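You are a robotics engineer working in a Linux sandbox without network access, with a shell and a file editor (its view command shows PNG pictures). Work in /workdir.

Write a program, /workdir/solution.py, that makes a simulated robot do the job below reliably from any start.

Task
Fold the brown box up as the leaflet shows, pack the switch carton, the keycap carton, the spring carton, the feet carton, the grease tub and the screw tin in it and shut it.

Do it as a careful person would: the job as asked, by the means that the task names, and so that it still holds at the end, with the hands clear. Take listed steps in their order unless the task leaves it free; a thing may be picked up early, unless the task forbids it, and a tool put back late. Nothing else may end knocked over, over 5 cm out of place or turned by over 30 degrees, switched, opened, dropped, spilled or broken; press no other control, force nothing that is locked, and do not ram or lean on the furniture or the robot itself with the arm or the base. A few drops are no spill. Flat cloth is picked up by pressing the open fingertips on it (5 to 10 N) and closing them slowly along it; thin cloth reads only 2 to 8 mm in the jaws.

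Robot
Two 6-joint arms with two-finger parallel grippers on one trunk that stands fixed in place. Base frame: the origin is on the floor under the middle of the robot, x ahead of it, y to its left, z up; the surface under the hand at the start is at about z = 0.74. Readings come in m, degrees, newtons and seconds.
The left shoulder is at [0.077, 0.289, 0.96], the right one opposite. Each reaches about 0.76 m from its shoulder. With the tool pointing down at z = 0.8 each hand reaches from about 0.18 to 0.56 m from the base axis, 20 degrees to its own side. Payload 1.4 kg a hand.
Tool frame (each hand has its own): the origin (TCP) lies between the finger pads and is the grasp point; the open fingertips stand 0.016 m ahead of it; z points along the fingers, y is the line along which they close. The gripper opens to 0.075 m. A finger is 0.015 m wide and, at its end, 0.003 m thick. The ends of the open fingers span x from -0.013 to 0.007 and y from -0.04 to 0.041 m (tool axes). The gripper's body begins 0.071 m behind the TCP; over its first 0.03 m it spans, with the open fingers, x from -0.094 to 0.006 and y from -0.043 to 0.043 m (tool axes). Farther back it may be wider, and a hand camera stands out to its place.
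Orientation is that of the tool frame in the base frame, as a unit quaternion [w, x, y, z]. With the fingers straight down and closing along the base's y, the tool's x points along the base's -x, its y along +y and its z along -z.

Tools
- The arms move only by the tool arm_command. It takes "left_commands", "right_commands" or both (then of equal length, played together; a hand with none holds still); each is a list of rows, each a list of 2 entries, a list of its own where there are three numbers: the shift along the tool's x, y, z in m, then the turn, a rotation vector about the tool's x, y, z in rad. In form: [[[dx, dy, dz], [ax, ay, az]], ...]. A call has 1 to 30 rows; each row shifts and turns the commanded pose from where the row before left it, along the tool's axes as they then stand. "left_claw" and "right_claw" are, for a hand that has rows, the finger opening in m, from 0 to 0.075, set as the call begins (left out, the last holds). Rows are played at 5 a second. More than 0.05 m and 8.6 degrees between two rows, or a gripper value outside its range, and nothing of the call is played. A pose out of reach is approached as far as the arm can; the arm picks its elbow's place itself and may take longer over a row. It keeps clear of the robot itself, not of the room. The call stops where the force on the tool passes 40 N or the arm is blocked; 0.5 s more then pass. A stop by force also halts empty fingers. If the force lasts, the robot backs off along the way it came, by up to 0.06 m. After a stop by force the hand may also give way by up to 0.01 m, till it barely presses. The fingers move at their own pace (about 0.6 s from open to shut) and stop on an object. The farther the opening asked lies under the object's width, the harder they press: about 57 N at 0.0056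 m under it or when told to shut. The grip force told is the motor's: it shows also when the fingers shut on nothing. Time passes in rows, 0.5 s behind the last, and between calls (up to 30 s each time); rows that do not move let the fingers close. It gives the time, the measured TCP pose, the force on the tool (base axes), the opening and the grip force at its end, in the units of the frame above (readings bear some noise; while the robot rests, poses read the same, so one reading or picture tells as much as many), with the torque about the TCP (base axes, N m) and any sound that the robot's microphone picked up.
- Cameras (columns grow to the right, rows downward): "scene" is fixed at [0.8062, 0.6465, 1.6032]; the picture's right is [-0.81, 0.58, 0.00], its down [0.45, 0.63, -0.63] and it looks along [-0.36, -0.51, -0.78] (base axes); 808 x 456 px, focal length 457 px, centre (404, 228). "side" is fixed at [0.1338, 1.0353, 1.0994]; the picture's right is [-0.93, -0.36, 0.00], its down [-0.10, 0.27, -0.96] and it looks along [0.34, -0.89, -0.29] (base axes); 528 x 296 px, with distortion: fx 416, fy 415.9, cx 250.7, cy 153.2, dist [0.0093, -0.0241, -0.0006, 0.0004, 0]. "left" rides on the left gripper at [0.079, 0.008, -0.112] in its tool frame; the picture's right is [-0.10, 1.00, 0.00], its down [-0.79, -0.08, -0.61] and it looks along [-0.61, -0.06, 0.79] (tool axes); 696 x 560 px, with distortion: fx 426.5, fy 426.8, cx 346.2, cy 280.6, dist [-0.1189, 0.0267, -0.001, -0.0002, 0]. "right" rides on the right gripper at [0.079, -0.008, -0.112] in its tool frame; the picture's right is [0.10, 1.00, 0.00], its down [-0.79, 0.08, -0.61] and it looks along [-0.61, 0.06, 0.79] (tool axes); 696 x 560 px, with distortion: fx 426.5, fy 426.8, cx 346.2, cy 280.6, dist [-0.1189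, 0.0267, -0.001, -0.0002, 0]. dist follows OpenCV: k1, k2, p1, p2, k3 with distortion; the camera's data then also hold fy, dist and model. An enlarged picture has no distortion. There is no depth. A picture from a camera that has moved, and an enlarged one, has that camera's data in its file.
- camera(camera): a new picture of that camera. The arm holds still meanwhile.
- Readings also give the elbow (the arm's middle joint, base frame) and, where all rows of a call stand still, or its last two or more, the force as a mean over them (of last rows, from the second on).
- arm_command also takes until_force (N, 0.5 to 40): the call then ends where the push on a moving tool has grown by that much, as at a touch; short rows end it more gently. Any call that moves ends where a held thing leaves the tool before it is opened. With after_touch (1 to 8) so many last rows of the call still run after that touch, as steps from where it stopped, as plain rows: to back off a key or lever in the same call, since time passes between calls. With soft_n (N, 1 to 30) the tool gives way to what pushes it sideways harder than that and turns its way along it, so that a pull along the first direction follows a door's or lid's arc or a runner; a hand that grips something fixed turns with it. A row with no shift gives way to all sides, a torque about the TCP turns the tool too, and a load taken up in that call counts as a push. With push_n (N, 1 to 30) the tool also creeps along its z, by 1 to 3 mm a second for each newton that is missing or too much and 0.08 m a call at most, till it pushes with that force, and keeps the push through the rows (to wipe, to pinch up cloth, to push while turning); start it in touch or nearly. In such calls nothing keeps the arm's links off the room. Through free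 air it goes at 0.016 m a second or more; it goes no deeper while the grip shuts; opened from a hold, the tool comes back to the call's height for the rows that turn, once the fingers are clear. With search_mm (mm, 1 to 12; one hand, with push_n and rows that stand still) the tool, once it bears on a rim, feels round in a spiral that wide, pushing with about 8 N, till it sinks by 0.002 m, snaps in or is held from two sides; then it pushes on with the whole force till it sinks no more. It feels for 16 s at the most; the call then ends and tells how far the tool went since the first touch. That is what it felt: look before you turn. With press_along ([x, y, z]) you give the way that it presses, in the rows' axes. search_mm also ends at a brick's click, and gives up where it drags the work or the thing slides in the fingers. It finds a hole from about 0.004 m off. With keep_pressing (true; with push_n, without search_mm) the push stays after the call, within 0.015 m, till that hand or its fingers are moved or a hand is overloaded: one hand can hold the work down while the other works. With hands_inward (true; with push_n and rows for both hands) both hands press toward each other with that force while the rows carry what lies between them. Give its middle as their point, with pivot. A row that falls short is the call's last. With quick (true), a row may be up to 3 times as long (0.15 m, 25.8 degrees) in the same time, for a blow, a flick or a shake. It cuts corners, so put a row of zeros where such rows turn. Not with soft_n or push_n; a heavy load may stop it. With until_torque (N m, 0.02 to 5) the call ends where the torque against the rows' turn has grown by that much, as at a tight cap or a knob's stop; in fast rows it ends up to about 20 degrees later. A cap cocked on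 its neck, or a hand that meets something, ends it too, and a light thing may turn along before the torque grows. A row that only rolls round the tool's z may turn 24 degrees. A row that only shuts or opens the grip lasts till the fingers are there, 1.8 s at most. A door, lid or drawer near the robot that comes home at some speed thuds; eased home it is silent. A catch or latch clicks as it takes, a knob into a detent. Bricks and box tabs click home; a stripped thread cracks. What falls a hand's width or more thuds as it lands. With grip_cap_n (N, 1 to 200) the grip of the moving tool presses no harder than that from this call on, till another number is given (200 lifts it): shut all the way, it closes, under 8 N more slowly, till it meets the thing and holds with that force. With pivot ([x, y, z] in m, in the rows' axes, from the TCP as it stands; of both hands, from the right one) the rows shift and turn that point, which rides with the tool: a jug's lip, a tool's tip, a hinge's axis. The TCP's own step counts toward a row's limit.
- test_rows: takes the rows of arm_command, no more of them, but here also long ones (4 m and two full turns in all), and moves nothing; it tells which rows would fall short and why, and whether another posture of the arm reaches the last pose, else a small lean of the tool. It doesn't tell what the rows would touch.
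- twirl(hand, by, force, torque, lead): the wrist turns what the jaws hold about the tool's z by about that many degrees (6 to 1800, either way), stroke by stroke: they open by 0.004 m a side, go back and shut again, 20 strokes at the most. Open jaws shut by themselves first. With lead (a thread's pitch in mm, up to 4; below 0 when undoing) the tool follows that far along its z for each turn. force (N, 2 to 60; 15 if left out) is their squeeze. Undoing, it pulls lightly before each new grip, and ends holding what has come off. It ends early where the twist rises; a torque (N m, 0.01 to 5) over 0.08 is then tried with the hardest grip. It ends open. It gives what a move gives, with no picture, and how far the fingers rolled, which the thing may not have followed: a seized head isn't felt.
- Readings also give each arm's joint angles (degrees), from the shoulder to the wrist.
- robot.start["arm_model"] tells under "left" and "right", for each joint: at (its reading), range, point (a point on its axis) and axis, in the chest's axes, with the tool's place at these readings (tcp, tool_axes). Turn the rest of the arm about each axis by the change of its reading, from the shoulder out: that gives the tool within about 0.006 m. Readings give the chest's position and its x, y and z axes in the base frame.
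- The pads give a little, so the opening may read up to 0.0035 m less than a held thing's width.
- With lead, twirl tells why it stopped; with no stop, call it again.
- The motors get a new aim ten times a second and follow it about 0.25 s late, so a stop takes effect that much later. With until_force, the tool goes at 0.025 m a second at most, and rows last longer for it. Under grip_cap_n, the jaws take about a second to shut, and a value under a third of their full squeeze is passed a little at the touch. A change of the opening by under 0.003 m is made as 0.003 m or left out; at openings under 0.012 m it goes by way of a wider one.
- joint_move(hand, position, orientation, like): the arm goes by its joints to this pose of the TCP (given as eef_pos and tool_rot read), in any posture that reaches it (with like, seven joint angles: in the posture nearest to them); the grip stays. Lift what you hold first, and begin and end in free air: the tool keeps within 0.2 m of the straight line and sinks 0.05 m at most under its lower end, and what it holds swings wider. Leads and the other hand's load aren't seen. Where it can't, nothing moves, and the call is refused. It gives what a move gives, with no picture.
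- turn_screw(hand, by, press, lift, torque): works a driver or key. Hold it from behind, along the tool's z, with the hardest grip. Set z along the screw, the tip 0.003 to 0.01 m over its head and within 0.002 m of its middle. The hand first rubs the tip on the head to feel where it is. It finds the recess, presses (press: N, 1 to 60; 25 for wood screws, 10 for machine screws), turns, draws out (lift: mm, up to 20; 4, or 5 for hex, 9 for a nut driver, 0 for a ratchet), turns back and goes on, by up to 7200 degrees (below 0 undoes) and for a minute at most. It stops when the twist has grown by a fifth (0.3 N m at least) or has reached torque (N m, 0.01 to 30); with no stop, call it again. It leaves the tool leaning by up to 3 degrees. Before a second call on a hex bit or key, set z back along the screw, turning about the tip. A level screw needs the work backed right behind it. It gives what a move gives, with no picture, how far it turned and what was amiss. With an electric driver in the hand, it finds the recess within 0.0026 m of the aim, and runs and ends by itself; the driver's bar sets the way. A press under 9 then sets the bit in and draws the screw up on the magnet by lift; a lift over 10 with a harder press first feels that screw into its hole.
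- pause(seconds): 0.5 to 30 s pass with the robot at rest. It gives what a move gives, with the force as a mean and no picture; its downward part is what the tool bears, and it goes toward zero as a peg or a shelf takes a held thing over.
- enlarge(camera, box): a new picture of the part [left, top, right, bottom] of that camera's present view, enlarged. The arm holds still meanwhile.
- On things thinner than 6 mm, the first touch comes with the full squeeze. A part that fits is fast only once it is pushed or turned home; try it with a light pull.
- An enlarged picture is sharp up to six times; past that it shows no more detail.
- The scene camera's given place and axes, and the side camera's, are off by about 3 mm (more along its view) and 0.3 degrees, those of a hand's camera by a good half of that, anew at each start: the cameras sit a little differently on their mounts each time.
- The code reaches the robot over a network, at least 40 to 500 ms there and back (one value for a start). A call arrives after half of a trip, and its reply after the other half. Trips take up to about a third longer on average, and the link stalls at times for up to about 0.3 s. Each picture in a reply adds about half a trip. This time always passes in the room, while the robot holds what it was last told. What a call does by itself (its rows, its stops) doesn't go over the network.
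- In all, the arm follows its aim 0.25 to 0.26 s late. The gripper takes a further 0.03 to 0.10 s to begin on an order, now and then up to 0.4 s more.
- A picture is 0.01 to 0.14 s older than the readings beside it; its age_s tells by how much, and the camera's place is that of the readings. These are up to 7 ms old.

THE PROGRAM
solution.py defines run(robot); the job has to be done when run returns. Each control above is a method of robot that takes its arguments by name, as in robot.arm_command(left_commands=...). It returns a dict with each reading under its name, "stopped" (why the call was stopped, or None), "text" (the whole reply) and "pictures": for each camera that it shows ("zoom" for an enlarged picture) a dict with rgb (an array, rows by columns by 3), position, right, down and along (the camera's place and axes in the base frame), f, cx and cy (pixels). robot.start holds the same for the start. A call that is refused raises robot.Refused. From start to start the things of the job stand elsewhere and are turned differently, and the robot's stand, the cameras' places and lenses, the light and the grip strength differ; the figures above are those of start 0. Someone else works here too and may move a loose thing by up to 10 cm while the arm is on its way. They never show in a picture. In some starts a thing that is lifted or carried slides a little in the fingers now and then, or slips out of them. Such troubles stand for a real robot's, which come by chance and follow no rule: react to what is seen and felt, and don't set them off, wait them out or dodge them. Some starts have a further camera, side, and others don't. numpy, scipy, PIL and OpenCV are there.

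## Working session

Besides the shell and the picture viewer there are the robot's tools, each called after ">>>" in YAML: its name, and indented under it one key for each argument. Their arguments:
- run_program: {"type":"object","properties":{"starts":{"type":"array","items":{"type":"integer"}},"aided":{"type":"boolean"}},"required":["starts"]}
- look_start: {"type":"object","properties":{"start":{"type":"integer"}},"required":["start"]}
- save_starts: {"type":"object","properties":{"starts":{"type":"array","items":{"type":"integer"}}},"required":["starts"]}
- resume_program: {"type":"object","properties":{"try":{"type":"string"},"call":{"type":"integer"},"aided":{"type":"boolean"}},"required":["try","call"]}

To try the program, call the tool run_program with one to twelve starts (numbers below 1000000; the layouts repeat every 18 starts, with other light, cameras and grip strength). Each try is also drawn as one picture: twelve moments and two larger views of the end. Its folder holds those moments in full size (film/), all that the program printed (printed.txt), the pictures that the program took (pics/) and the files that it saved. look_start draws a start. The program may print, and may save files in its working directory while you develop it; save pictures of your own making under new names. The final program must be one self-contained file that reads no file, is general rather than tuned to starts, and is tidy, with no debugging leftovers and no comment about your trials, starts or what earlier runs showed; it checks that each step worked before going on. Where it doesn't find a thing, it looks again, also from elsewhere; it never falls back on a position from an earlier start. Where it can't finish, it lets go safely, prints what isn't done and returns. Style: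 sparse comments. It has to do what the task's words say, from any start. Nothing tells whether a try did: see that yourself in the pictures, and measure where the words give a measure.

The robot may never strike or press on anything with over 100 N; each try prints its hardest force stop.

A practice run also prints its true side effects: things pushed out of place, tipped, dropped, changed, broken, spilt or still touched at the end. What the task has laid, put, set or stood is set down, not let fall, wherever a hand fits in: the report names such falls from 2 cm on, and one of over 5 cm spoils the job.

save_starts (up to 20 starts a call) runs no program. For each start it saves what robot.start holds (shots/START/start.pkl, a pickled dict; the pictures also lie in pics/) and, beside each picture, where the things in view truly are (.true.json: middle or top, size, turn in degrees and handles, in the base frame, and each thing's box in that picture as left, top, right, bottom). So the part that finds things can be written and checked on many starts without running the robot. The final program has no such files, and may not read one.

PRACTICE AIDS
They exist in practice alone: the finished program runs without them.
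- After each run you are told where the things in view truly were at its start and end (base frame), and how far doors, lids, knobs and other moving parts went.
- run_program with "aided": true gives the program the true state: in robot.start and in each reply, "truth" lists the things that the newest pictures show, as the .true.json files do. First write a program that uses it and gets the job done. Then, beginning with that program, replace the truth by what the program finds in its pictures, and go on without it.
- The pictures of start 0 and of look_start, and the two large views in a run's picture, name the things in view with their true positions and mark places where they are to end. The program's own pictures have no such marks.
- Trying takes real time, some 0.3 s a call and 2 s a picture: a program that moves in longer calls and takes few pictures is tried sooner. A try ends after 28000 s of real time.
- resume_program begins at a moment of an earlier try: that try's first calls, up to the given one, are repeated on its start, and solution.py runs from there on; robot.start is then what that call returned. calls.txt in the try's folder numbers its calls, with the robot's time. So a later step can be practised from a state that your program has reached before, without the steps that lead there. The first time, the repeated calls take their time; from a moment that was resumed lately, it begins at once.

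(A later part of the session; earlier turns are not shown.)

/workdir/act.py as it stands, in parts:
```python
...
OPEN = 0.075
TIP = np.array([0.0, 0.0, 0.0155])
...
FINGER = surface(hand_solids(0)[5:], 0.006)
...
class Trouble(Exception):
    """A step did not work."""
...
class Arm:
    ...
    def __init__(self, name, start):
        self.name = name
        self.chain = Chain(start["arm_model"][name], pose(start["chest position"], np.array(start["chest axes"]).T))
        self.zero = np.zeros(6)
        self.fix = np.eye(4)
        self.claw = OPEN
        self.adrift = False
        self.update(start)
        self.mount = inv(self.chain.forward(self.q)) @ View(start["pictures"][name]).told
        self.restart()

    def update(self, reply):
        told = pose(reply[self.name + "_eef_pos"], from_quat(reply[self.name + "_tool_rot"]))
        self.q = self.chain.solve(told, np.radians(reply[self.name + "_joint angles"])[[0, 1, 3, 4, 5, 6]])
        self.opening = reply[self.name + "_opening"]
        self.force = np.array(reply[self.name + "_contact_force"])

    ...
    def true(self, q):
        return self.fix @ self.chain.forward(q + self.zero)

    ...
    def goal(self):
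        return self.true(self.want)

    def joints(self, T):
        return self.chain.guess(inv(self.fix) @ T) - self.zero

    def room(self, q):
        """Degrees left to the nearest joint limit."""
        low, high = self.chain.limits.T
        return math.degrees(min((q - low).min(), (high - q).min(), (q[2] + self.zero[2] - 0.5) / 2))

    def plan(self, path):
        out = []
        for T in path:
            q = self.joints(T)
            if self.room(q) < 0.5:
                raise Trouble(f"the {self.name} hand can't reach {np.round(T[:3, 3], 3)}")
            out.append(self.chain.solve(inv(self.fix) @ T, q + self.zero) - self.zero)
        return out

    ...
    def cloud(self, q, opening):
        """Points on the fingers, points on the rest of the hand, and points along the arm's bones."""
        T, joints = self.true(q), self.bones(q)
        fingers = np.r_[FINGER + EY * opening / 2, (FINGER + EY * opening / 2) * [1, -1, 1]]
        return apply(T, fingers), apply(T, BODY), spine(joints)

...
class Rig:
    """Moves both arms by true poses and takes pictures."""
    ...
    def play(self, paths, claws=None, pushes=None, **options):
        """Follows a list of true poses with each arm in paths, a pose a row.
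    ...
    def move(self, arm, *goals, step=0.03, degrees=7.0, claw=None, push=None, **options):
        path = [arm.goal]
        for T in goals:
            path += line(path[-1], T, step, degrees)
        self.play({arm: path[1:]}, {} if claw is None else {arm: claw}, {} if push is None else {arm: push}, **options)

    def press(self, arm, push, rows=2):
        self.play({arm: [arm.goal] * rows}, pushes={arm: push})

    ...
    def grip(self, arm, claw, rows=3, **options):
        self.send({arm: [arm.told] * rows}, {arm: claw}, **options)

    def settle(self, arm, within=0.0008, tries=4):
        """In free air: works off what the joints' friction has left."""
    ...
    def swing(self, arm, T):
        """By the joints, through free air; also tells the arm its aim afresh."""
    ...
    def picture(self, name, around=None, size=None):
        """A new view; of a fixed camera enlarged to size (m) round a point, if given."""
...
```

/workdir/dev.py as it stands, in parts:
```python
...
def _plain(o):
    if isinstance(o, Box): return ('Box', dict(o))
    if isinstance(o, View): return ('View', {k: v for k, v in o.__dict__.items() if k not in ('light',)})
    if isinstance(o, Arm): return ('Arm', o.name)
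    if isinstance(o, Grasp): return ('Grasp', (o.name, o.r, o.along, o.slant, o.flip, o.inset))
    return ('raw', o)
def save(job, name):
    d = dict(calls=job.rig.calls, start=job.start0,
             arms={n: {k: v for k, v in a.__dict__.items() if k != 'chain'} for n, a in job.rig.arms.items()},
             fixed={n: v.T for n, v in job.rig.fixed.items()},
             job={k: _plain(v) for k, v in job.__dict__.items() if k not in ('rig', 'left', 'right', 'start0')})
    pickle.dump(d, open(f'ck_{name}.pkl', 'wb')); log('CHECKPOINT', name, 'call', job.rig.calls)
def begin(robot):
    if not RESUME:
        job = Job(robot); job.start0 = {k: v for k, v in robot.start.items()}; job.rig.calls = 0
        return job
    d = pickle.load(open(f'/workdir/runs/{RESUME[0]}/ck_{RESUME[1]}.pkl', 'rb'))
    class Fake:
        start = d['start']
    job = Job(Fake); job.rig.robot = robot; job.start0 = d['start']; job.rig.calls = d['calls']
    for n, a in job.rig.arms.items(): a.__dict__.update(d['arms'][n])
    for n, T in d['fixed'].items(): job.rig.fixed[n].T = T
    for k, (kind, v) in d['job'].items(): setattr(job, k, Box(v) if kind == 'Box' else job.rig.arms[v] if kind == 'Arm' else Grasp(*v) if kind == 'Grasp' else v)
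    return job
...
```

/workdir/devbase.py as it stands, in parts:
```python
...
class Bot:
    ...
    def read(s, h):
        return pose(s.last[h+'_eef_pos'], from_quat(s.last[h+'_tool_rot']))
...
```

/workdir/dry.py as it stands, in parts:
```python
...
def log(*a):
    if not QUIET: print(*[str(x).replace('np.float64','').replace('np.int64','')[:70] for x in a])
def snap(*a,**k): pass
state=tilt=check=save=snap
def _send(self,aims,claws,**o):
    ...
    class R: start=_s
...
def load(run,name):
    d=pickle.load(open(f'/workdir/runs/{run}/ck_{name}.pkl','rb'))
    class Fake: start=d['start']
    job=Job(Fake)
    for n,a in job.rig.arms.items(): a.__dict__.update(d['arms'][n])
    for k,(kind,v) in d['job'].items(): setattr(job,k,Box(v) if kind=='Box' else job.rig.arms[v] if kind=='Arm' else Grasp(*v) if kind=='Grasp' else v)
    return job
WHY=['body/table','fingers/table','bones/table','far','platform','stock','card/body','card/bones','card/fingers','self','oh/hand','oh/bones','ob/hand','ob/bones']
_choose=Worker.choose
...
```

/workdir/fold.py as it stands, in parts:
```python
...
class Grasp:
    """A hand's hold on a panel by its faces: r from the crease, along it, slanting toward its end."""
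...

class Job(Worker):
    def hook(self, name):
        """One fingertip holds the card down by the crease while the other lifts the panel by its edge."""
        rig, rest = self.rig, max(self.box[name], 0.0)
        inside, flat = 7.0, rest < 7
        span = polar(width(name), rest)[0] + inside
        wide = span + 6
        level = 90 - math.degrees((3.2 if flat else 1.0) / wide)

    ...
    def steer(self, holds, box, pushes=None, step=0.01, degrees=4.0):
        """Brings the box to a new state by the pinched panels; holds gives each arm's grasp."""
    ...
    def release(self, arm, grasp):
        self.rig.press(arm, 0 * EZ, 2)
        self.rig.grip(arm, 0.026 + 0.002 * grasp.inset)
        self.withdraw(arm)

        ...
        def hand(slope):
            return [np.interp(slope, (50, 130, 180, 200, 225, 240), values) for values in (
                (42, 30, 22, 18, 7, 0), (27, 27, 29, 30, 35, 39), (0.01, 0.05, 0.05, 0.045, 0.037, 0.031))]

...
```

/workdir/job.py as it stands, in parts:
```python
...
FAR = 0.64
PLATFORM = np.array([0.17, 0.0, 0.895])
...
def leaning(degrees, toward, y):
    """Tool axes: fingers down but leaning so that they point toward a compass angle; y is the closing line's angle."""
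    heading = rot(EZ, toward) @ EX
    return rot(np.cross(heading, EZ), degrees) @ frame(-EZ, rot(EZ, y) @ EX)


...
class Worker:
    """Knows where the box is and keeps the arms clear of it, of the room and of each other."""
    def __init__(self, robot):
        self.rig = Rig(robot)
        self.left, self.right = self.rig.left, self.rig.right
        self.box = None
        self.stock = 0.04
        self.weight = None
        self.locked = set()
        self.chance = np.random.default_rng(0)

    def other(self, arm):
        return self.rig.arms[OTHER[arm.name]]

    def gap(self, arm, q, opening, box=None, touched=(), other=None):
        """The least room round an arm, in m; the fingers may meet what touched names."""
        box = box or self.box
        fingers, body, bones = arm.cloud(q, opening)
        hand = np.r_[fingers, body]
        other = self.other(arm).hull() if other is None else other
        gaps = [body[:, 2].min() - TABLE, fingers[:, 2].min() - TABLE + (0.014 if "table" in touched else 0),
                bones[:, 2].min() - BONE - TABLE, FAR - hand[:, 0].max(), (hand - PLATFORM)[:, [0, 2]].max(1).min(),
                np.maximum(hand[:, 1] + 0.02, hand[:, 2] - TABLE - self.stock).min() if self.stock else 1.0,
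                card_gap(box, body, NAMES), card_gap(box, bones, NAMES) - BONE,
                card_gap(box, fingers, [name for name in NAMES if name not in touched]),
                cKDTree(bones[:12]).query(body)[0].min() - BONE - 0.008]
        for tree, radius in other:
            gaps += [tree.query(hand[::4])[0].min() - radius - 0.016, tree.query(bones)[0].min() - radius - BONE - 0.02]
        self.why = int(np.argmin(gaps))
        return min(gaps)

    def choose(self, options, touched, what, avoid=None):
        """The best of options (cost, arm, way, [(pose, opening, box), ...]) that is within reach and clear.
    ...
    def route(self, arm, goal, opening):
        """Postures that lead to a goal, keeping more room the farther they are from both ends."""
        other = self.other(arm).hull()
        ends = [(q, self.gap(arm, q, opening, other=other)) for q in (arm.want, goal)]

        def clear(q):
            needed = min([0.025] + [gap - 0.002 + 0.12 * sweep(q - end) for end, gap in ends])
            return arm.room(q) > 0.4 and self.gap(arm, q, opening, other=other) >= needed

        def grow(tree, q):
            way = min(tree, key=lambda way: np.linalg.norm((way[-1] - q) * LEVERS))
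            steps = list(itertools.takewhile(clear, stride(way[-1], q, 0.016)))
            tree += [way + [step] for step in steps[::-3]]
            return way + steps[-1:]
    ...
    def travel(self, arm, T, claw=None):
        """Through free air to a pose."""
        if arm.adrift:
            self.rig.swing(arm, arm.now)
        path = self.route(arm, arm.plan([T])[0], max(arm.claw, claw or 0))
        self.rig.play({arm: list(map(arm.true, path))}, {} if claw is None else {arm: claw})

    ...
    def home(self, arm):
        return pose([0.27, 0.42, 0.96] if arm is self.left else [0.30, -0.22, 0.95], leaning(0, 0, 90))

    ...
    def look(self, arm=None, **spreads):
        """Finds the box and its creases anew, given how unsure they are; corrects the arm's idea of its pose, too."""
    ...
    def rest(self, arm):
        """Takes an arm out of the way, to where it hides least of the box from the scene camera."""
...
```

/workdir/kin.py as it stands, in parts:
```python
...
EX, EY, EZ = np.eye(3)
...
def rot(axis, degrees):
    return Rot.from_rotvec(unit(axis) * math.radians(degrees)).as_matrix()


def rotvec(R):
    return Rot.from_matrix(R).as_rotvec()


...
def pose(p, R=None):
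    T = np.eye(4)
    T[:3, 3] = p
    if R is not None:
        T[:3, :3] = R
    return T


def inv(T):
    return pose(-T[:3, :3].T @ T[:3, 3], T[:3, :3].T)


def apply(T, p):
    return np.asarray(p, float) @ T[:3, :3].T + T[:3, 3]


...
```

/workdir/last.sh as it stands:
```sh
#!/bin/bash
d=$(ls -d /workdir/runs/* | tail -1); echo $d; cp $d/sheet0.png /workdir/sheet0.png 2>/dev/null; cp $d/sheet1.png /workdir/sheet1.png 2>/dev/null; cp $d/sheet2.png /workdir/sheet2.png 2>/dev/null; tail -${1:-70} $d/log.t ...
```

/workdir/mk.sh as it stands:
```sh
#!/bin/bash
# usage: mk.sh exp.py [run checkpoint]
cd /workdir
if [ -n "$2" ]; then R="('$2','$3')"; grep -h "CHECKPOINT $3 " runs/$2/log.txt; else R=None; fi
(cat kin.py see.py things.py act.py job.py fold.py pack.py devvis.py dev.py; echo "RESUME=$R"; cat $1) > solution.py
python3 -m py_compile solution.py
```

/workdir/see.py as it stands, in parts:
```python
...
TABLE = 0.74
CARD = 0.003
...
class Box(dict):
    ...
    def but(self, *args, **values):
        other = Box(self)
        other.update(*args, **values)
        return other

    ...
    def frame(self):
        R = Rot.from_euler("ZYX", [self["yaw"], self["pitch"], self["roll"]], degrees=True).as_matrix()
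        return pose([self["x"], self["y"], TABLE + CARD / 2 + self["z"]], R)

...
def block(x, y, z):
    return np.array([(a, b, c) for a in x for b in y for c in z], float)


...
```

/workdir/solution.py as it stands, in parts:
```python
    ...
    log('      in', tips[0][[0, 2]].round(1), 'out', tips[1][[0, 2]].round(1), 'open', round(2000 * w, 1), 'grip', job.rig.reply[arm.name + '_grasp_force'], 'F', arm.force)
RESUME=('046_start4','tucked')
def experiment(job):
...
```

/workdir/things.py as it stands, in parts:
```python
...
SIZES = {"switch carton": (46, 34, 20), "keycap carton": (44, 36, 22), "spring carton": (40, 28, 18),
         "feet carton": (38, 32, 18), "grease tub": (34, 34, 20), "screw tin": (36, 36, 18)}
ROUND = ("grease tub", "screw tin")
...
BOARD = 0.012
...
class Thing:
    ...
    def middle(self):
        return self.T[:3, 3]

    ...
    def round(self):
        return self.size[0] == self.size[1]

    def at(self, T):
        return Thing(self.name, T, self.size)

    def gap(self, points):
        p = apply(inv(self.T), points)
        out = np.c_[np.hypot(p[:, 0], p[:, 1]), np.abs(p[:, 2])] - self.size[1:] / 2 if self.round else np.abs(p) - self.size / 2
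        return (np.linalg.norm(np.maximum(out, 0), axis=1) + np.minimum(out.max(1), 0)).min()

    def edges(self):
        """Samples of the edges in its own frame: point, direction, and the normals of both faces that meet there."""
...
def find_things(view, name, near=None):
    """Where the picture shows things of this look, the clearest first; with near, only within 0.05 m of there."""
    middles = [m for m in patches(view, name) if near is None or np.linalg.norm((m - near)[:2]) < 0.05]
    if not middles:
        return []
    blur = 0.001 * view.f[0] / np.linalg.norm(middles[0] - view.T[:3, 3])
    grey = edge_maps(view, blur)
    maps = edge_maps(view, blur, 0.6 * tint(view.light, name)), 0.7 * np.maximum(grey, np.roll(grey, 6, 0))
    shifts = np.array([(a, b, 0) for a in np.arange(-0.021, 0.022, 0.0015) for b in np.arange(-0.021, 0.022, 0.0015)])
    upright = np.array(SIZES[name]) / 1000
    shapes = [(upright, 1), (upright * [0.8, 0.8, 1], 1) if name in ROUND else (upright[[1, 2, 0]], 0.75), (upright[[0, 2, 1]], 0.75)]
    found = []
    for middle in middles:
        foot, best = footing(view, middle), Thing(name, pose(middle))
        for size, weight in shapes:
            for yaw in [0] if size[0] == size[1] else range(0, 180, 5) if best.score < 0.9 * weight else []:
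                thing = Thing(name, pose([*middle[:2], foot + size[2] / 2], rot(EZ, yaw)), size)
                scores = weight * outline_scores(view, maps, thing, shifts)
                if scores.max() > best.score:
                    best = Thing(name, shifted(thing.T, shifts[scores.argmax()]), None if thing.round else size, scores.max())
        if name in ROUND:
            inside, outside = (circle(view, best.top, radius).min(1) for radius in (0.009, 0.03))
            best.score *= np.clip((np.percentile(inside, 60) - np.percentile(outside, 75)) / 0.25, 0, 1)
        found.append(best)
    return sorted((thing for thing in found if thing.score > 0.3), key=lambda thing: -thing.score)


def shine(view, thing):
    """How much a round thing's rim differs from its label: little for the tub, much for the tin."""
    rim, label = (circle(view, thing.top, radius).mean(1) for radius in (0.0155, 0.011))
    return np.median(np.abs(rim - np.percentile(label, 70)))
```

```bash
cd /workdir && python3 - <<'E'
s=open('fold.py').read().replace("class Job(Worker):","class Folder(Worker):"); open('fold.py','w').write(s)
s=open('things.py').read().replace("if thing.score > 0.3), key","if thing.score > (0.72 if name in ROUND else 0.42)), key"); open('things.py','w').write(s)
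s=open('act.py').read()
s=s.replace("        self.adrift = False\n        self.update(start)","        self.adrift = False\n        self.load = np.zeros((0, 3))\n        self.update(start)")
s=s.replace("(FINGER + EY * opening / 2) * [1, -1, 1]]","(FINGER + EY * opening / 2) * [1, -1, 1], self.load]").replace('"""Points on the fingers, points','"""Points on the fingers and their load, points')
open('act.py','w').write(s)
s=open('job.py').read()
s=s.replace("        self.stock = 0.04\n","        self.stock = 0.04\n        self.loose, self.packed = {}, {}\n")
s=s.replace("FAR - hand[:, 0].max(), (hand - PLATFORM)[:, [0, 2]].max(1).min(),","(hand - PLATFORM)[:, [0, 2]].max(1).min(),\n                np.maximum(FAR + 0.45 * (hand[:, 2] - TABLE) - hand[:, 0], -0.08 - hand[:, 1]).min(),")
s=s.replace("np.maximum(hand[:, 1] + 0.02, hand[:, 2] - TABLE - self.stock).min() if self.stock else 1.0,","np.maximum(hand[:, 1] + 0.02, hand[:, 2] - TABLE - self.stock).min() if \"board\" not in touched else 1.0,")
s=s.replace('''        self.why = int(np.argmin(gaps))''','''        gaps += [thing.gap(points) for things, points in ((self.loose, hand), (self.packed, apply(inv(box.frame), hand)))
                 for name, thing in things.items() if name not in touched]
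        self.why = int(np.argmin(gaps))''')
open('job.py','w').write(s)
s=open('dry.py').read().replace("'far','platform'","'platform','far'").replace("'ob/bones']","'ob/bones']+['thing']*6"); open('dry.py','w').write(s)
open('pack.py','w').write('''

# ---------------------------------------------------------------- packing

SLOTS_INSIDE = {"switch carton": (52, 38), "keycap carton": (-4, 38), "spring carton": (-56, 38),
                "feet carton": (52, -22), "grease tub": (0, -22), "screw tin": (-52, -22)}


def gripping(thing, turn, lean, lift=0.0):
    """The pose that holds a thing by its sides, turned and leaning that far."""
    low = max(0.003, thing.size[2] - 0.02) + 0.008 * math.sin(math.radians(lean))
    return at(1000 * (thing.middle + EZ * (low + lift - thing.size[2] / 2)), thing.T[:3, :3] @ rot(EZ, turn) @ leaning(lean, 0, 90))


def inside(thing, margin=0.0):
    """Whether a thing, given in the box's frame, keeps clear of where the wings and the tuck go."""
    half = thing.size / 2 if thing.round else np.abs(thing.T[:3, :3]) @ thing.size / 2
    (x, y, _), (dx, dy, _) = thing.middle, half + margin
    return abs(x) + dx < 0.088 and y - dy > -0.06 and y + dy < 0.08


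class Job(Folder):
    def note(self, thing):
        own = thing.at(inv(self.box.frame) @ thing.T)
        self.forget(thing.name)
        if inside(own):
            self.packed[thing.name] = own
        else:
            self.loose[thing.name] = thing

    def forget(self, name):
        self.loose.pop(name, None)
        self.packed.pop(name, None)

    def known(self):
        return {name: thing.at(self.box.frame @ thing.T) for name, thing in self.packed.items()} | self.loose

    def stocktake(self):
        """Looks, from one place after another, for the things whose place isn't known."""
        arm = self.right
        places = [((400, -130, 950), 0, 0), ((380, 30, 930), 10, 45), ((460, -170, 920), 15, 20), None,
                  ((330, -280, 950), 0, -20), ((300, -60, 950), 0, 30), ((480, -30, 930), 25, 35), ((420, 110, 950), 20, 50)]
        for place in places:
            missing = [name for name in SIZES if name not in self.known()]
            if not missing:
                return
            T = self.home(arm) if place is None else at(place[0], leaning(place[1], place[2], place[2] + 90))
            if self.gap(arm, arm.joints(T), OPEN) < 0.01:
                continue
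            self.travel(arm, T, OPEN)
            view = self.rig.picture("right") if place else self.rig.picture("scene", np.array([0.46, -0.05, TABLE]), 0.5)
            for name in missing:
                found = [thing for thing in find_things(view, name)
                         if all(np.linalg.norm(thing.middle - other.middle) > 0.024 for other in self.known().values())]
                if name == ROUND[0] and ROUND[1] in missing:
                    found = sorted(found[:2], key=lambda thing: shine(view, thing)) if len(found) > 1 else []
                elif name == ROUND[1] and ROUND[0] not in self.known():
                    found = []
                if found:
                    self.note(found[0])
            keep(self, view)

    def spot(self, name, near):
        """Finds a thing anew with the hand's camera, near where it was."""
        view = self.rig.picture("right")
        found = sorted(find_things(view, name, near), key=lambda thing: np.linalg.norm(thing.middle - near))
        self.forget(name)
        if found:
            self.note(found[0])
        keep(self, view, name)
        return bool(found)

    def berth(self, thing, turn, lean):
        """A place in the box for a thing held that way, in the box's frame."""
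        arm, options = self.right, []
        width = thing.size[1 if thing.round else 1 - turn % 180 // 90]
        for dx, dy, yaw in itertools.product((0, -7, 7, -14, 14), (0, -7, 7, -14, 14), range(0, 360, 30 if thing.round else 90)):
            x, y = np.add(SLOTS_INSIDE[thing.name], (dx, dy)) / 1000
            own = thing.at(pose([x, y, (CARD + thing.size[2]) / 2], rot(EZ, yaw - turn)))
            rim = apply(own.T, next(own.edges()))
            if inside(own, 0.006) and all(other.gap(rim - EZ * 0.008) > 0.006 for other in self.packed.values()):
                placed = own.at(self.box.frame @ own.T)
                options.append((0.3 * math.hypot(dx, dy), arm, own,
                                [(gripping(placed, turn, lean, lift), width + 0.009, self.box) for lift in (0, 0.035, 0.08)]))
        return self.choose(options, ("table", "base", thing.name), f"a place for the {thing.name}")[1]

    def grip_for(self, thing):
        """How to take a thing so that it can also be set into the box: turn, lean, opening."""
        arm = self.right
        for lean, axis in itertools.product((20, 30, 10, 40, 0), (0,) if thing.round else (0, 90)):
            width = thing.size[1 - axis // 90]
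            options = [(300 * (0.024 - more) + 5 * np.linalg.norm(rotvec(arm.goal[:3, :3].T @ gripping(thing, turn, lean)[:3, :3])),
                        arm, (turn, lean, width + more), [(gripping(thing, turn, lean, lift), width + more, self.box) for lift in (0, 0.07)])
                       for turn in range(axis, 360, 15 if thing.round else 180) for more in (0.024, 0.012)]
            try:
                way = self.choose(options, ("table", "board", "base", thing.name), f"the {thing.name}")[1]
                self.berth(thing, *way[:2])
                return way
            except Trouble:
                continue
        raise Trouble(f"no hand gets at the {thing.name}")

    def stow(self, name):
        """Takes one thing and sets it down in the box."""
        rig, arm = self.rig, self.right
        arm.contact = TIP
        for _ in range(4):
            thing = self.loose[name]
            turn, lean, opening = self.grip_for(thing)
            self.travel(arm, gripping(thing, turn, lean, 0.07), opening)
            if not self.spot(name, thing.middle) or name in self.packed:
                return
            seen = self.loose[name]
            turn += min((0,) if seen.round else (0, 180), key=lambda by: -np.trace(gripping(seen, turn + by, lean)[:3, :3].T @ arm.goal[:3, :3]))
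            if np.linalg.norm(seen.middle - thing.middle) < 0.012 and (seen.size == thing.size).all() and \\
                    np.linalg.norm(rotvec(gripping(seen, turn, lean)[:3, :3].T @ arm.goal[:3, :3])) < 0.25:
                break
        else:
            raise Trouble(f"the {name} isn't seen clearly")
        width = seen.size[1 if seen.round else 1 - turn % 180 // 90]
        rig.move(arm, gripping(seen, turn, lean, 0.03), step=0.015)
        rig.settle(arm, 0.0015)
        rig.move(arm, gripping(seen, turn, lean), step=0.008)
        rig.settle(arm, 0.0015, 2)
        self.forget(name)
        rig.grip(arm, 0.0, 7, grip_cap_n=20)
        state(self, arm)
        if abs(arm.opening - width) > 0.006:
            rig.grip(arm, opening)
            rig.move(arm, gripping(seen, turn, lean, 0.05))
            raise Trouble(f"the {name} was missed")
        arm.load = apply(inv(gripping(seen, turn, lean)) @ seen.T, block(*np.outer(seen.size, (-0.5, 0, 0.5))))
        rig.move(arm, gripping(seen, turn, lean, 0.012), gripping(seen, turn, lean, 0.06), step=0.01)
        own = self.berth(seen, turn, lean)
        self.travel(arm, gripping(own.at(self.box.frame @ own.T), turn, lean, 0.08))
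        before = self.box
        self.look(arm)
        if np.abs(self.box.frame - before.frame).max() > 0.02:
            own = self.berth(seen, turn, lean)
        placed = own.at(self.box.frame @ own.T)
        if abs(arm.opening - width) > 0.008:
            raise Trouble(f"the {name} slipped")
        rig.move(arm, gripping(placed, turn, lean, 0.08), gripping(placed, turn, lean, 0.03), step=0.015)
        rig.settle(arm, 0.0015, 2)
        rig.move(arm, gripping(placed, turn, lean, 0.008), gripping(placed, turn, lean, -0.002), step=0.005)
        state(self, arm)
        rig.grip(arm, arm.opening + 0.01, 3)
        arm.load = arm.load[:0]
        rig.move(arm, gripping(placed, turn, lean, 0.025), step=0.008)
        rig.move(arm, gripping(placed, turn, lean, 0.08), step=0.015, claw=arm.claw)
        rig.grip(arm, OPEN)
        self.spot(name, placed.middle)

    def pack(self):
        self.stock = BOARD + 0.002
        for name in SIZES:
            for _ in range(5):
                self.stocktake()
                if name not in self.loose:
                    break
                self.stow(name)
''')
open('dev.py','a').write('''
def keep(job, view, name=None):
    tr = {t['name']: t for t in getattr(job.rig, 'truth', None) or []}
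    msg = ''
    for k, t in job.known().items():
        if name in (None, k):
            e = (1000 * (t.middle - tr[k]['centre'])).round(0).astype(int).tolist() if k in tr else '?'
            msg += f" {k[:3]} {'P' if k in job.packed else 'L'} {t.score:.2f} {e}" + (f" {(math.degrees(math.atan2(t.T[1, 0], t.T[0, 0])) - tr[k]['yaw'] + 90) % 180 - 90:.0f}" if k in tr and not t.round else '')
    log('things', job.rig.calls, name or '', msg)
    v = view
    pickle.dump(dict(views=[dict(rgb=cv2.imencode('.jpg', v.rgb, [1, 95])[1], T=v.T, f=v.f, centre=v.centre, dist=v.dist, hidden=cv2.imencode('.png', v.hidden)[1])], box=dict(job.box), name=name, truth=getattr(job.rig, 'truth', None)), open(f'things{job.rig.calls}.pkl', 'wb'))
''')
s=open('dev.py').read()
s=s.replace("    return ('raw', o)","    if isinstance(o, dict) and o and all(isinstance(t, Thing) for t in o.values()): return ('Things', {k: (t.name, t.T, t.size) for k, t in o.items()})\n    return ('raw', o)")
s=s.replace("Grasp(*v) if kind == 'Grasp' else v)","Grasp(*v) if kind == 'Grasp' else {n: Thing(*t) for n, t in v.items()} if kind == 'Things' else v)")
open('dev.py','w').write(s)
s=open('dry.py').read()
s=s.replace("Grasp(*v) if kind=='Grasp' else v)","Grasp(*v) if kind=='Grasp' else {n:Thing(*t) for n,t in v.items()} if kind=='Things' else v)").replace("state=tilt=check=save=snap","state=tilt=check=save=keep=snap")
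s+='''
def put_things(job,n):
    T=json.load(open(f'/workdir/shots/{n}/pics/000_scene.true.json')); T=T if isinstance(T,list) else T['things']
    for t in T:
        if t['name'] in SIZES: job.loose[t['name']]=Thing(t['name'],pose(t['centre'],rot(EZ,t['yaw'])))
import json
def _spot(self,name,near):
    if name not in self.loose: self.note(self._placed)
    return True
Job.spot=_spot
_berth=Job.berth
def _b(self,thing,turn,lean):
    own=_berth(self,thing,turn,lean); self._placed=own.at(self.box.frame@own.T); self._w=thing.size[1 if thing.round else 1-turn%180//90]; return own
Job.berth=_b
_grip=Rig.grip
def _g(self,arm,claw,rows=3,**o):
    _grip(self,arm,claw,rows,**o)
    if o.get('grip_cap_n')==20: arm.opening=JOB._w
Rig.grip=_g
_init=Worker.__init__
def _i(self,r):
    global JOB; JOB=self; _init(self,r)
Worker.__init__=_i
'''
open('dry.py','w').write(s)
E
sed -i 's/        return Thing(self.name, T, self.size)/        return Thing(self.name, T, self.size, self.score)/' things.py
cat > t24.py <<'E'
import dry
from dry import *
dry.QUIET=True
for n in map(int,sys.argv[4:]):
    job=load('046_start4','tucked'); job.box.update(x=float(sys.argv[1]),y=float(sys.argv[2]),yaw=float(sys.argv[3]))
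    job.rig.swing(job.right,job.home(job.right)); put_things(job,n); job.stock=0.014; t=time.time(); out=[]
    for name in list(SIZES):
        if name not in job.loose: continue
        try:
            job.stow(name); o=job.packed[name]; R=job.right.goal
            out.append(f"{name[:3]} {(1000*o.middle[:2]).round()} l{math.degrees(math.acos(-R[2,2])):.0f} w{1000*job._w:.0f}")
        except Trouble as e: out.append(str(e))
    print(n,round(time.time()-t),out)
E
python3 t24.py 0.39 0.10 0 0 4 15 10
```

```text
0 8 ['swi [38. 31.] l30 w34', 'key [-18.  31.] l20 w36', 'spr [-63.  24.] l20 w40', 'fee [ 45. -29.] l20 w32', 'gre [-14. -22.] l20 w34', 'scr [-59. -29.] l20 w36']
4 8 ['swi [38. 31.] l30 w34', 'key [-18.  31.] l20 w36', 'no hand gets at the spring carton', 'fee [ 45. -29.] l20 w32', 'gre [-14. -22.] l20 w34', 'scr [-59. -22.] l20 w36']
15 8 ['swi [38. 31.] l30 w34', 'key [-18.  31.] l20 w36', 'no hand gets at the spring carton', 'fee [ 45. -29.] l20 w32', 'gre [-14. -22.] l20 w34', 'scr [-59.  -8.] l20 w36']
10 8 ['swi [38. 31.] l30 w34', 'key [-18.  31.] l20 w36', 'spr [-63.  24.] l20 w40', 'fee [ 45. -29.] l20 w32', 'gre [-14. -29.] l20 w34', 'scr [-59. -29.] l20 w36']
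```

```bash
cd /workdir && cat > t25.py <<'E'
import dry
from dry import *
dry.QUIET=True
job=load('046_start4','tucked'); job.box.update(x=0.39,y=0.10,yaw=0)
job.rig.swing(job.right,job.home(job.right)); put_things(job,4); job.stock=0.014
for name in list(SIZES)[:2]: job.stow(name)
dry.QUIET=False
try: job.grip_for(job.loose['spring carton'])
except Trouble as e: print(e)
E
python3 t25.py | cut -c1-150 | awk '/^    right/{n++; if(n%8>2||n%8==0) next} {print}' | head -40
```

```text
    right (180, 20, (0.052000000000000005)) [-7 -7] 28 61
    right (180, 20, (0.04)) [-7 -7] 28 65
    right (180, 30, (0.052000000000000005)) [ 3 -7] 29 73
    right (180, 30, (0.04)) [ 3 -7] 29 77
choose the spring carton right (90, 30, (0.064)) 0.7 of 2
    right <dry.Thing object at 0x7f897f2f34d0> [18 17 14] -12:platform -12:platform -1:platform
    right <dry.Thing object at 0x7f897f2f3310> [-14 -14 -18] -1:card/fingers 0:card/fingers 23
    right (90, 10, (0.064)) [-7 -7] 15 54
    right (90, 10, (0.052000000000000005)) [-7 -7] 21 56
choose the spring carton right (180, 40, (0.05200000000000000 -0.8 of 2
    right <dry.Thing object at 0x7f897f2f3230> [33 32 30] -1:card/fingers 13 36
    right <dry.Thing object at 0x7f897f2f34d0> [-38 -38 -38] 0:card/body 1:card/body 17
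choose the spring carton right (90, 40, (0.064)) 0.8 of 2
    right <dry.Thing object at 0x7f897f2f3070> [22 21 19] -23:platform -23:platform -18:platform
    right <dry.Thing object at 0x7f897f2f1d30> [-20 -20 -25] -1:card/fingers -1:card/fingers 17
    right (90, 0, (0.064)) [-7 -7] 12 37
    right (90, 0, (0.052000000000000005)) [-7 -7] 12 37
no hand gets at the spring carton
```

```bash
cd /workdir && python3 - <<'E'
s=open('pack.py').read()
a=s.index("SLOTS_INSIDE = "); b=s.index("def gripping")
s=s[:a]+'''BERTHS = {"switch carton": (50, -26), "keycap carton": (-56, 30), "spring carton": (48, 36),
          "feet carton": (-56, -28), "grease tub": (-4, -28), "screw tin": (-2, 38)}


'''+s[b:]
a=s.index("        for dx, dy, yaw in itertools.product"); b=s.index("        return self.choose(options, (\"table\", \"base\", thing.name), f\"a place")
s=s[:a]+'''        for owner, dx, dy in itertools.product(BERTHS, (0, -6, 6, -12, 12), (0, -6, 6, -12, 12)):
            x, y = np.add(BERTHS[owner], (dx, dy)) / 1000
            for yaw in range(0, 360, 30 if thing.round else 90) if owner not in self.packed or owner == thing.name else []:
                own = thing.at(pose([x, y, (CARD + thing.size[2]) / 2], rot(EZ, yaw - turn)))
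                rim = apply(own.T, points)
                if inside(own, 0.006) and all(other.gap(rim) > 0.006 for other in self.packed.values()):
                    placed = own.at(self.box.frame @ own.T)
                    options.append((0.6 * math.hypot(dx, dy) + 40 * (owner != thing.name), arm, own,
                                    [(gripping(placed, turn, lean, lift), width + 0.009, self.box) for lift in (0, 0.035, 0.08)]))
'''+s[b:]
s=s.replace("        arm, options = self.right, []\n        width = thing.size[1 if","        arm, options, points = self.right, [], next(thing.edges()) * [1, 1, 0]\n        width = thing.size[1 if")
s=s.replace(" if owner not in self.packed or owner == thing.name else []:",":")
s=s.replace("itertools.product((20, 30, 10, 40, 0),","itertools.product((15, 25, 5, 35, 42),")
open('pack.py','w').write(s)
E
python3 t24.py 0.39 0.10 0 0 4 15 10;python3 t24.py 0.39 0.095 -8 4 15; python3 t24.py 0.39 0.11 10 4 15
```

```text
0 9 ['swi [ 38. -26.] l15 w34', 'key [-56.  24.] l15 w36', 'spr [36. 24.] l25 w40', 'fee [-50. -28.] l15 w32', 'gre [ -4. -28.] l15 w34', 'scr [-8. 44.] l25 w36']
4 10 ['swi [ 38. -26.] l15 w34', 'key [-56.  24.] l15 w36', "the right hand can't reach [ 0.292 -0.142  1.092]", 'fee [-50. -28.] l15 w32', 'gre [ -4. -28.] l15 w34', 'scr [ 4. 38.] l25 w36']
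15 9 ['swi [ 38. -26.] l15 w34', 'key [-56.  24.] l15 w36', 'spr [36. 24.] l25 w40', 'fee [-50. -28.] l15 w32', 'gre [ -4. -28.] l15 w34', 'scr [-8. 44.] l25 w36']
10 10 ['swi [ 38. -26.] l15 w34', 'key [-56.  24.] l15 w36', 'spr [36. 24.] l25 w40', 'fee [-50. -28.] l15 w32', 'gre [ -4. -28.] l15 w34', 'scr [-8. 38.] l25 w36']
4 9 ['swi [ 44. -26.] l15 w34', 'key [-56.  24.] l15 w36', 'spr [42. 36.] l25 w40', 'fee [-50. -28.] l15 w32', 'gre [ -4. -22.] l15 w34', 'scr [-8. 32.] l25 w36']
15 10 ['swi [ 44. -26.] l15 w34', 'key [-56.  24.] l15 w36', 'spr [42. 36.] l25 w40', 'fee [-50. -28.] l15 w32', 'gre [ -4. -22.] l15 w34', 'scr [-8. 32.] l25 w36']
4 10 ['swi [ -4. -28.] l15 w34', 'key [-56.  24.] l15 w36', 'spr [-2. 38.] l25 w40', 'fee [-56. -28.] l15 w32', 'gre [ 50. -20.] l25 w34', 'scr [42. 30.] l25 w36']
15 11 ['swi [ -4. -28.] l15 w34', 'key [-56.  24.] l15 w36', "the right hand can't reach [ 0.31  -0.138  1.09 ]", 'fee [-56. -28.] l15 w32', 'gre [-2. 38.] l25 w34', 'scr [ 50. -20.] l25 w36']
```

```bash
cd /workdir && python3 - <<'E'
s=open('act.py').read()
s=s.replace('''        for T in path:
            q = self.joints(T)
''','''        for T in path:
            if T.ndim == 1:
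                out.append(T)
                continue
            q = self.joints(T)
''').replace('''    def plan(self, path):
''','''    def plan(self, path):
        """The joints for each pose of a path, which may also hold joints."""
''')
open('act.py','w').write(s)
s=open('job.py').read()
s=s.replace("self.rig.play({arm: list(map(arm.true, path))}, {}","self.rig.play({arm: path}, {}")
s=s.replace("            return arm.room(q) > 0.4 and","            return arm.room(q) > room and").replace("        def clear(q):\n            needed","        room = min(3, arm.room(arm.want), arm.room(goal)) - 0.1\n\n        def clear(q):\n            needed").replace("for q in (arm.want, goal)]\n\n        room","for q in (arm.want, goal)]\n        room")
open('job.py','w').write(s)
E
python3 t24.py 0.39 0.10 -3 4 15
cat > e17.py <<'E'
def experiment(job):
    job.rig.press(job.right,0*EZ)
    job.steer({job.right: job.hold}, job.box.but(x=0.39,y=0.10,yaw=-3), step=0.006, degrees=2)
    job.release(job.right,job.hold); job.look(job.right)
    job.pack(); job.rest(job.right); snap(job,'packed',(0,0,20),0.25); save(job,'packed')
E
./mk.sh e17.py 046_start4 tucked
```

```text
4 8 ['swi [ 44. -26.] l15 w34', 'key [-56.  24.] l15 w36', 'spr [36. 30.] l25 w40', 'fee [-50. -28.] l15 w32', 'gre [ -4. -22.] l15 w34', 'no hand gets at a place for the screw tin']
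15 8 ['swi [ 44. -26.] l15 w34', 'key [-56.  24.] l15 w36', 'spr [36. 30.] l25 w40', 'fee [-50. -28.] l15 w32', 'gre [ -4. -22.] l15 w34', 'no hand gets at a place for the screw tin']
CHECKPOINT tucked call 767
```

>>> resume_program:
  try: "046_start4"
  call: 767
  aided: true

```text
start 4: the program ran to its end; ended at 1578 s after 114 calls; force stops 0; side effects: none; picture: runs/048_start4/film.png
truly, at the start (base frame, m): brown box middle [0.457, 0.197, 0.741], turned -11.0 degrees; switch carton middle [0.389, -0.084, 0.762], turned -93.0 degrees; brown box inside top [0.457, 0.199, 0.743], turned -11.0 degrees; keycap carton middle [0.479, -0.169, 0.763], turned -93.0 degrees; spring carton middle [0.579, -0.095, 0.761], turned -93.0 degrees; feet carton middle [0.384, -0.164, 0.761], turned -93.0 degrees; grease tub middle [0.484, -0.089, 0.762], turned -93.0 degrees; screw tin middle [0.574, -0.175, 0.761], turned -93.0 degrees; brown box left front ear middle [0.311, 0.115, 0.741], turned to -0.0 degrees (shut 90.0, open 0.0); brown box left side middle [0.331, 0.221, 0.741], turned to 0.0 degrees (shut 90.0, open 0.0); brown box front wall middle [0.437, 0.091, 0.741], turned to -0.0 degrees (shut 90.0, open 0.0); brown box wall top middle [0.431, 0.061, 0.741], turned to -0.0 degrees (shut 90.0, open 0.0); brown box inner wall middle [0.426, 0.032, 0.741], turned to -0.0 degrees (shut 90.0, open 0.0); brown box left back ear middle [0.351, 0.326, 0.741], turned to 0.0 degrees (shut 90.0, open 0.0); brown box back wall middle [0.477, 0.303, 0.741], turned to -0.0 degrees (shut 90.0, open 0.0); brown box right front ear middle [0.563, 0.068, 0.741], turned to -0.0 degrees (shut 90.0, open 0.0)
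truly, at the end (base frame, m): brown box middle [0.387, 0.111, 0.741], turned -2.0 degrees; switch carton middle [0.424, 0.082, 0.753], turned 0.0 degrees; brown box inside top [0.387, 0.112, 0.743], turned -2.0 degrees; keycap carton middle [0.334, 0.138, 0.754], turned 179.0 degrees; spring carton middle [0.424, 0.142, 0.752], turned -5.0 degrees; feet carton middle [0.335, 0.09, 0.752], turned -90.0 degrees; grease tub middle [0.376, 0.082, 0.753], turned 175.0 degrees; screw tin middle [0.574, -0.175, 0.761], turned -93.0 degrees; brown box wall top middle [0.384, 0.032, 0.795], turned to 81.5 degrees (shut 90.0, open 0.0); brown box inner wall middle [0.384, 0.036, 0.769], turned to 97.6 degrees (shut 90.0, open 0.0); brown box front wall middle [0.384, 0.029, 0.768], turned to 89.5 degrees (shut 90.0, open 0.0); brown box left side middle [0.285, 0.114, 0.768], turned to 90.9 degrees (shut 90.0, open 0.0); brown box right front ear middle [0.457, 0.03, 0.769], turned to 89.6 degrees (shut 90.0, open 0.0); brown box left back ear middle [0.317, 0.191, 0.768], turned to 90.0 degrees (shut 90.0, open 0.0); brown box right side middle [0.489, 0.108, 0.768], turned to 88.8 degrees (shut 90.0, open 0.0); brown box right back ear middle [0.461, 0.187, 0.769], turned to 89.4 degrees (shut 90.0, open 0.0)
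truly, parts that move: brown box left front ear turns from 90 (shut) to 0 (open) degrees: -0 at the start, -0 to 89.6 on the way, 89.6 at the end; brown box left side turns from 90 (shut) to 0 (open) degrees: 0 at the start, 0 to 90.9 on the way, 90.9 at the end; brown box front wall turns from 90 (shut) to 0 (open) degrees: -0 at the start, -0 to 89.6 on the way, 89.5 at the end; brown box wall top turns from 90 (shut) to 0 (open) degrees: -0 at the start, -0 to 81.9 on the way, 81.5 at the end; brown box inner wall turns from 90 (shut) to 0 (open) degrees: -0 at the start, -0 to 98.6 on the way, 97.6 at the end; brown box left back ear turns from 90 (shut) to 0 (open) degrees: 0 at the start, 0 to 90 on the way, 90 at the end; brown box back wall turns from 90 (shut) to 0 (open) degrees: -0 at the start, -0 to 27.3 on the way, 27.1 at the end; brown box right front ear turns from 90 (shut) to 0 (open) degrees: -0 at the start, -0 to 89.6 on the way, 89.6 at the end
FAILED
```

```bash
cd /workdir && ./last.sh 90 200 | grep -v "^choose"
```

```text
/workdir/runs/048_start4
look 774 0.64/240 0.55/97 [-0.1 -1.5  0.9] err 4.0 -8.7 -0.8 
things 776   swi L 0.86 [-4, -14, 0] 0 key L 0.87 [-6, -15, 0] -7 spr L 0.90 [-6, -15, 0] 8 fee L 0.81 [-5, -12, 0] -2 gre L 1.25 [-5, -14, 0] scr L 1.26 [-5, -14, 0]
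things 778 switch carton  swi L 1.01 [-6, -13, 0] 0
     right tip [  47.7 -216.8   12.3] lag [-2.5 -0.7 -3.3] push [0. 0. 0.] F [ 0.  -0.3  1.2] open 45.5 grip 17.0
astray {'far wing': 10}
look 788 0.76/217 0.68/70 [ 0.3 -1.2 -1.1] err 4.0 -8.5 -0.7 
     right tip [ 37.2 -32.3   2.6] lag [-0.8 -0.3 -2. ] push [0. 0. 0.] F [-0.1  0.7  2.5] open 45.5 grip 17.3
things 797 switch carton  swi P 1.03 [5, -11, -2] 0
things 799 keycap carton  key L 0.99 [-6, -18, 0] -2
     right tip [  94.7 -285.8   15.3] lag [-0.1 -0.7 -0.3] push [0. 0. 0.] F [ 1.3  1.3 -0.4] open 35.1 grip 16.2
look 809 0.70/187 0.44/136 [-0.5 -1.3 -0.8] err 3.9 -8.5 -0.7 
     right tip [-57.4  23.4   8.8] lag [-1.4 -0.6  4.2] push [0. 0. 0.] F [0.4 0.4 3.5] open 35.1 grip 16.2
things 818 keycap carton  key P 1.06 [6, -9, -2] 1
things 820 spring carton  spr L 0.95 [-6, -18, 0] 3
     right tip [ 192.5 -205.7   15.5] lag [ 0.4  1.6 -1.4] push [0. 0. 0.] F [ 0.2 -0.1  0.6] open 40.5 grip 15.7
look 832 0.74/193 0.72/92 [-1.6 -0.8 -1.7] err 4.0 -8.6 -0.8 far wing=119/94
     right tip [35.  29.5  7.3] lag [-1.  -0.5  1.4] push [0. 0. 0.] F [-1.2 -0.7  3.8] open 40.4 grip 17.4
things 841 spring carton  spr P 1.07 [5, -8, -2] 0
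things 843 feet carton  fee L 1.03 [-8, -15, 0] -2
     right tip [  -4.6 -283.6   13.2] lag [-2.6 -1.9 -2.4] push [0. 0. 0.] F [-0.4 -0.1  0.5] open 31.1 grip 16.8
look 850 0.70/226 0.61/89 [ 1.1 -0.  -0.2] err 3.9 -9.3 -0.7 
     right tip [-51.4 -28.    6.2] lag [-1.4 -0.   1.7] push [0. 0. 0.] F [-0.6 -0.3  3.9] open 31.1 grip 17.0
things 859 feet carton  fee P 1.13 [5, -9, -2] 0
things 861 grease tub  gre L 1.25 [-2, -16, 0]
     right tip [ 100.6 -202.6   16.3] lag [-0.3 -0.6  0.7] push [0. 0. 0.] F [-0.2  0.4 -0.4] open 32.8 grip 16.5
astray {'far wing': 10}
look 872 0.68/239 0.62/107 [ 2.1 -0.5 -0.3] err 3.8 -10.1 -0.8 
     right tip [-11.3 -29.3   6.9] lag [-1.3 -1.3  2.3] push [0. 0. 0.] F [ 0.1 -0.9  4.5] open 32.8 grip 16.6
things 881 grease tub  gre P 1.26 [6, -10, -2]
Traceback (most recent call last):
  File "solution.py", line 2104, in run
    experiment(job)
    ~~~~~~~~~~^^^^^
  File "solution.py", line 2142, in experiment
    job.pack(); job.rest(job.right); snap(job,'packed',(0,0,20),0.25); save(job,'packed')
    ~~~~~~~~^^
  File "solution.py", line 1993, in pack
    self.stow(name)
    ~~~~~~~~~^^^^^^
  File "solution.py", line 1941, in stow
    turn, lean, opening = self.grip_for(thing)
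                          ~~~~~~~~~~~~~^^^^^^^
  File "solution.py", line 1933, in grip_for
    raise Trouble(f"no hand gets at the {thing.name}")
<run_path>.Trouble: no hand gets at the screw tin
```

```bash
cd /workdir && cat > t26.py <<'E'
import dry
from dry import *
dry.QUIET=True
N=list(SIZES)
L={'A':[(46,-26),(-56,30),(44,36),(-56,-28),(-4,-28),(-4,38)],
   'B':[(46,-28),(-58,28),(-2,34),(-58,-28),(-6,-30),(50,32)],
   'C':[(-4,-28),(-56,28),(2,34),(-58,-30),(50,-26),(52,32)],
   'D':[(-54,28),(-4,-28),(2,34),(-58,-30),(50,-26),(52,32)]}
for key in sys.argv[1]:
  dry.BERTHS=dict(zip(N,L[key]))
  for (x,y,yaw),far in (((.39,.10,-3),25),((.39,.10,-3),35),((.395,.11,4),25),((.385,.10,-9),35),((.38,.105,0),25)):
    job=load('046_start4','tucked'); job.box.update(x=x,y=y,yaw=yaw); job.stock=0.014; out=[]
    job.rig.swing(job.right,job.home(job.right))
    for name,lean in zip(N,(15,15,far,15,15,far)):
        th=Thing(name,pose([0,0,0]))
        for turn in ((0,) if th.round else (90,) if name.startswith('spr') else (0,90)):
            try:
                own=job.berth(th,turn,lean); job.packed[name]=own; P=own.at(job.box.frame@own.T)
                g=job.gap(job.right,job.right.joints(gripping(P,turn,lean)),job._w+0.009,touched=('table','base',name))
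                out.append(f"{name[:3]}{turn//90} {own.middle[0]*1000:.0f},{own.middle[1]*1000:.0f} g{1000*g:.0f}"); break
            except Trouble: pass
        else: out.append(name[:3]+' FAIL')
    print(key,x,y,yaw,far,' | '.join(out))
E
python3 t26.py ABCD
```

```text
A 0.39 0.1 -3 25 swi0 46,-26 g13 | key0 -56,24 g11 | spr1 32,30 g17 | fee0 -50,-28 g10 | gre0 -4,-22 g10 | scr FAIL
A 0.39 0.1 -3 35 swi0 46,-26 g13 | key0 -56,24 g11 | spr1 32,36 g15 | fee0 -50,-28 g10 | gre0 -4,-22 g10 | scr FAIL
A 0.395 0.11 4 25 swi0 -4,-28 g20 | key0 -56,24 g11 | spr1 46,-20 g8 | fee0 -56,-28 g7 | gre FAIL | scr0 -4,38 g9
A 0.385 0.1 -9 35 swi0 46,-26 g13 | key0 -56,24 g11 | spr1 32,36 g15 | fee0 -50,-28 g10 | gre0 -4,-22 g10 | scr FAIL
A 0.38 0.105 0 25 swi0 46,-26 g13 | key0 -56,24 g11 | spr1 38,30 g13 | fee0 -50,-28 g10 | gre0 -4,-22 g10 | scr0 -10,38 g6
B 0.39 0.1 -3 25 swi0 46,-28 g13 | key0 -58,22 g13 | spr1 -2,34 g12 | fee0 -46,-28 g14 | gre0 -6,-24 g9 | scr0 50,32 g8
B 0.39 0.1 -3 35 swi0 46,-28 g13 | key0 -58,22 g13 | spr1 4,28 g11 | fee0 -46,-28 g14 | gre0 -6,-30 g4 | scr0 50,32 g5
B 0.395 0.11 4 25 swi0 -6,-30 g20 | key0 -58,22 g13 | spr1 -2,34 g11 | fee0 -58,-28 g6 | gre FAIL | scr0 44,20 g7
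B 0.385 0.1 -9 35 swi0 46,-28 g13 | key0 -58,22 g13 | spr1 10,34 g14 | fee0 -46,-28 g14 | gre0 -6,-24 g9 | scr0 62,38 g6
B 0.38 0.105 0 25 swi0 46,-28 g13 | key0 -52,22 g13 | spr1 -2,34 g12 | fee0 -46,-28 g14 | gre0 -6,-24 g9 | scr0 50,32 g8
C 0.39 0.1 -3 25 swi0 -4,-28 g20 | key0 -56,22 g13 | spr1 8,34 g11 | fee0 -58,-30 g5 | gre0 50,-32 g10 | scr0 58,26 g5
C 0.39 0.1 -3 35 swi0 -4,-28 g20 | key0 -56,22 g13 | spr1 8,34 g10 | fee0 -58,-30 g5 | gre0 50,-32 g10 | scr0 58,38 g5
C 0.395 0.11 4 25 swi0 -4,-28 g20 | key0 -56,22 g13 | spr1 8,34 g11 | fee0 -58,-30 g5 | gre FAIL | scr0 50,-20 g9
C 0.385 0.1 -9 35 swi0 -4,-28 g20 | key0 -56,22 g13 | spr1 8,34 g10 | fee0 -58,-30 g5 | gre0 50,-26 g10 | scr0 58,38 g5
C 0.38 0.105 0 25 swi0 -4,-28 g20 | key0 -56,22 g12 | spr1 8,34 g11 | fee0 -58,-30 g5 | gre0 50,-32 g10 | scr0 58,26 g5
D 0.39 0.1 -3 25 swi0 -54,22 g13 | key0 -4,-28 g17 | spr1 2,34 g10 | fee0 -58,-30 g5 | gre0 50,-32 g9 | scr0 52,26 g10
D 0.39 0.1 -3 35 swi0 -54,22 g13 | key0 -4,-28 g17 | spr1 2,34 g8 | fee0 -58,-30 g5 | gre0 50,-32 g9 | scr0 58,32 g8
D 0.395 0.11 4 25 swi0 -54,22 g13 | key0 -4,-28 g17 | spr1 -4,34 g10 | fee0 -58,-30 g5 | gre FAIL | scr0 46,20 g11
D 0.385 0.1 -9 35 swi0 -54,22 g13 | key0 -4,-28 g17 | spr1 14,34 g14 | fee0 -58,-30 g5 | gre0 50,-26 g9 | scr0 58,44 g4
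D 0.38 0.105 0 25 swi0 -54,22 g13 | key0 -4,-28 g17 | spr1 2,34 g10 | fee0 -58,-30 g5 | gre0 50,-26 g6 | scr0 52,32 g7
```

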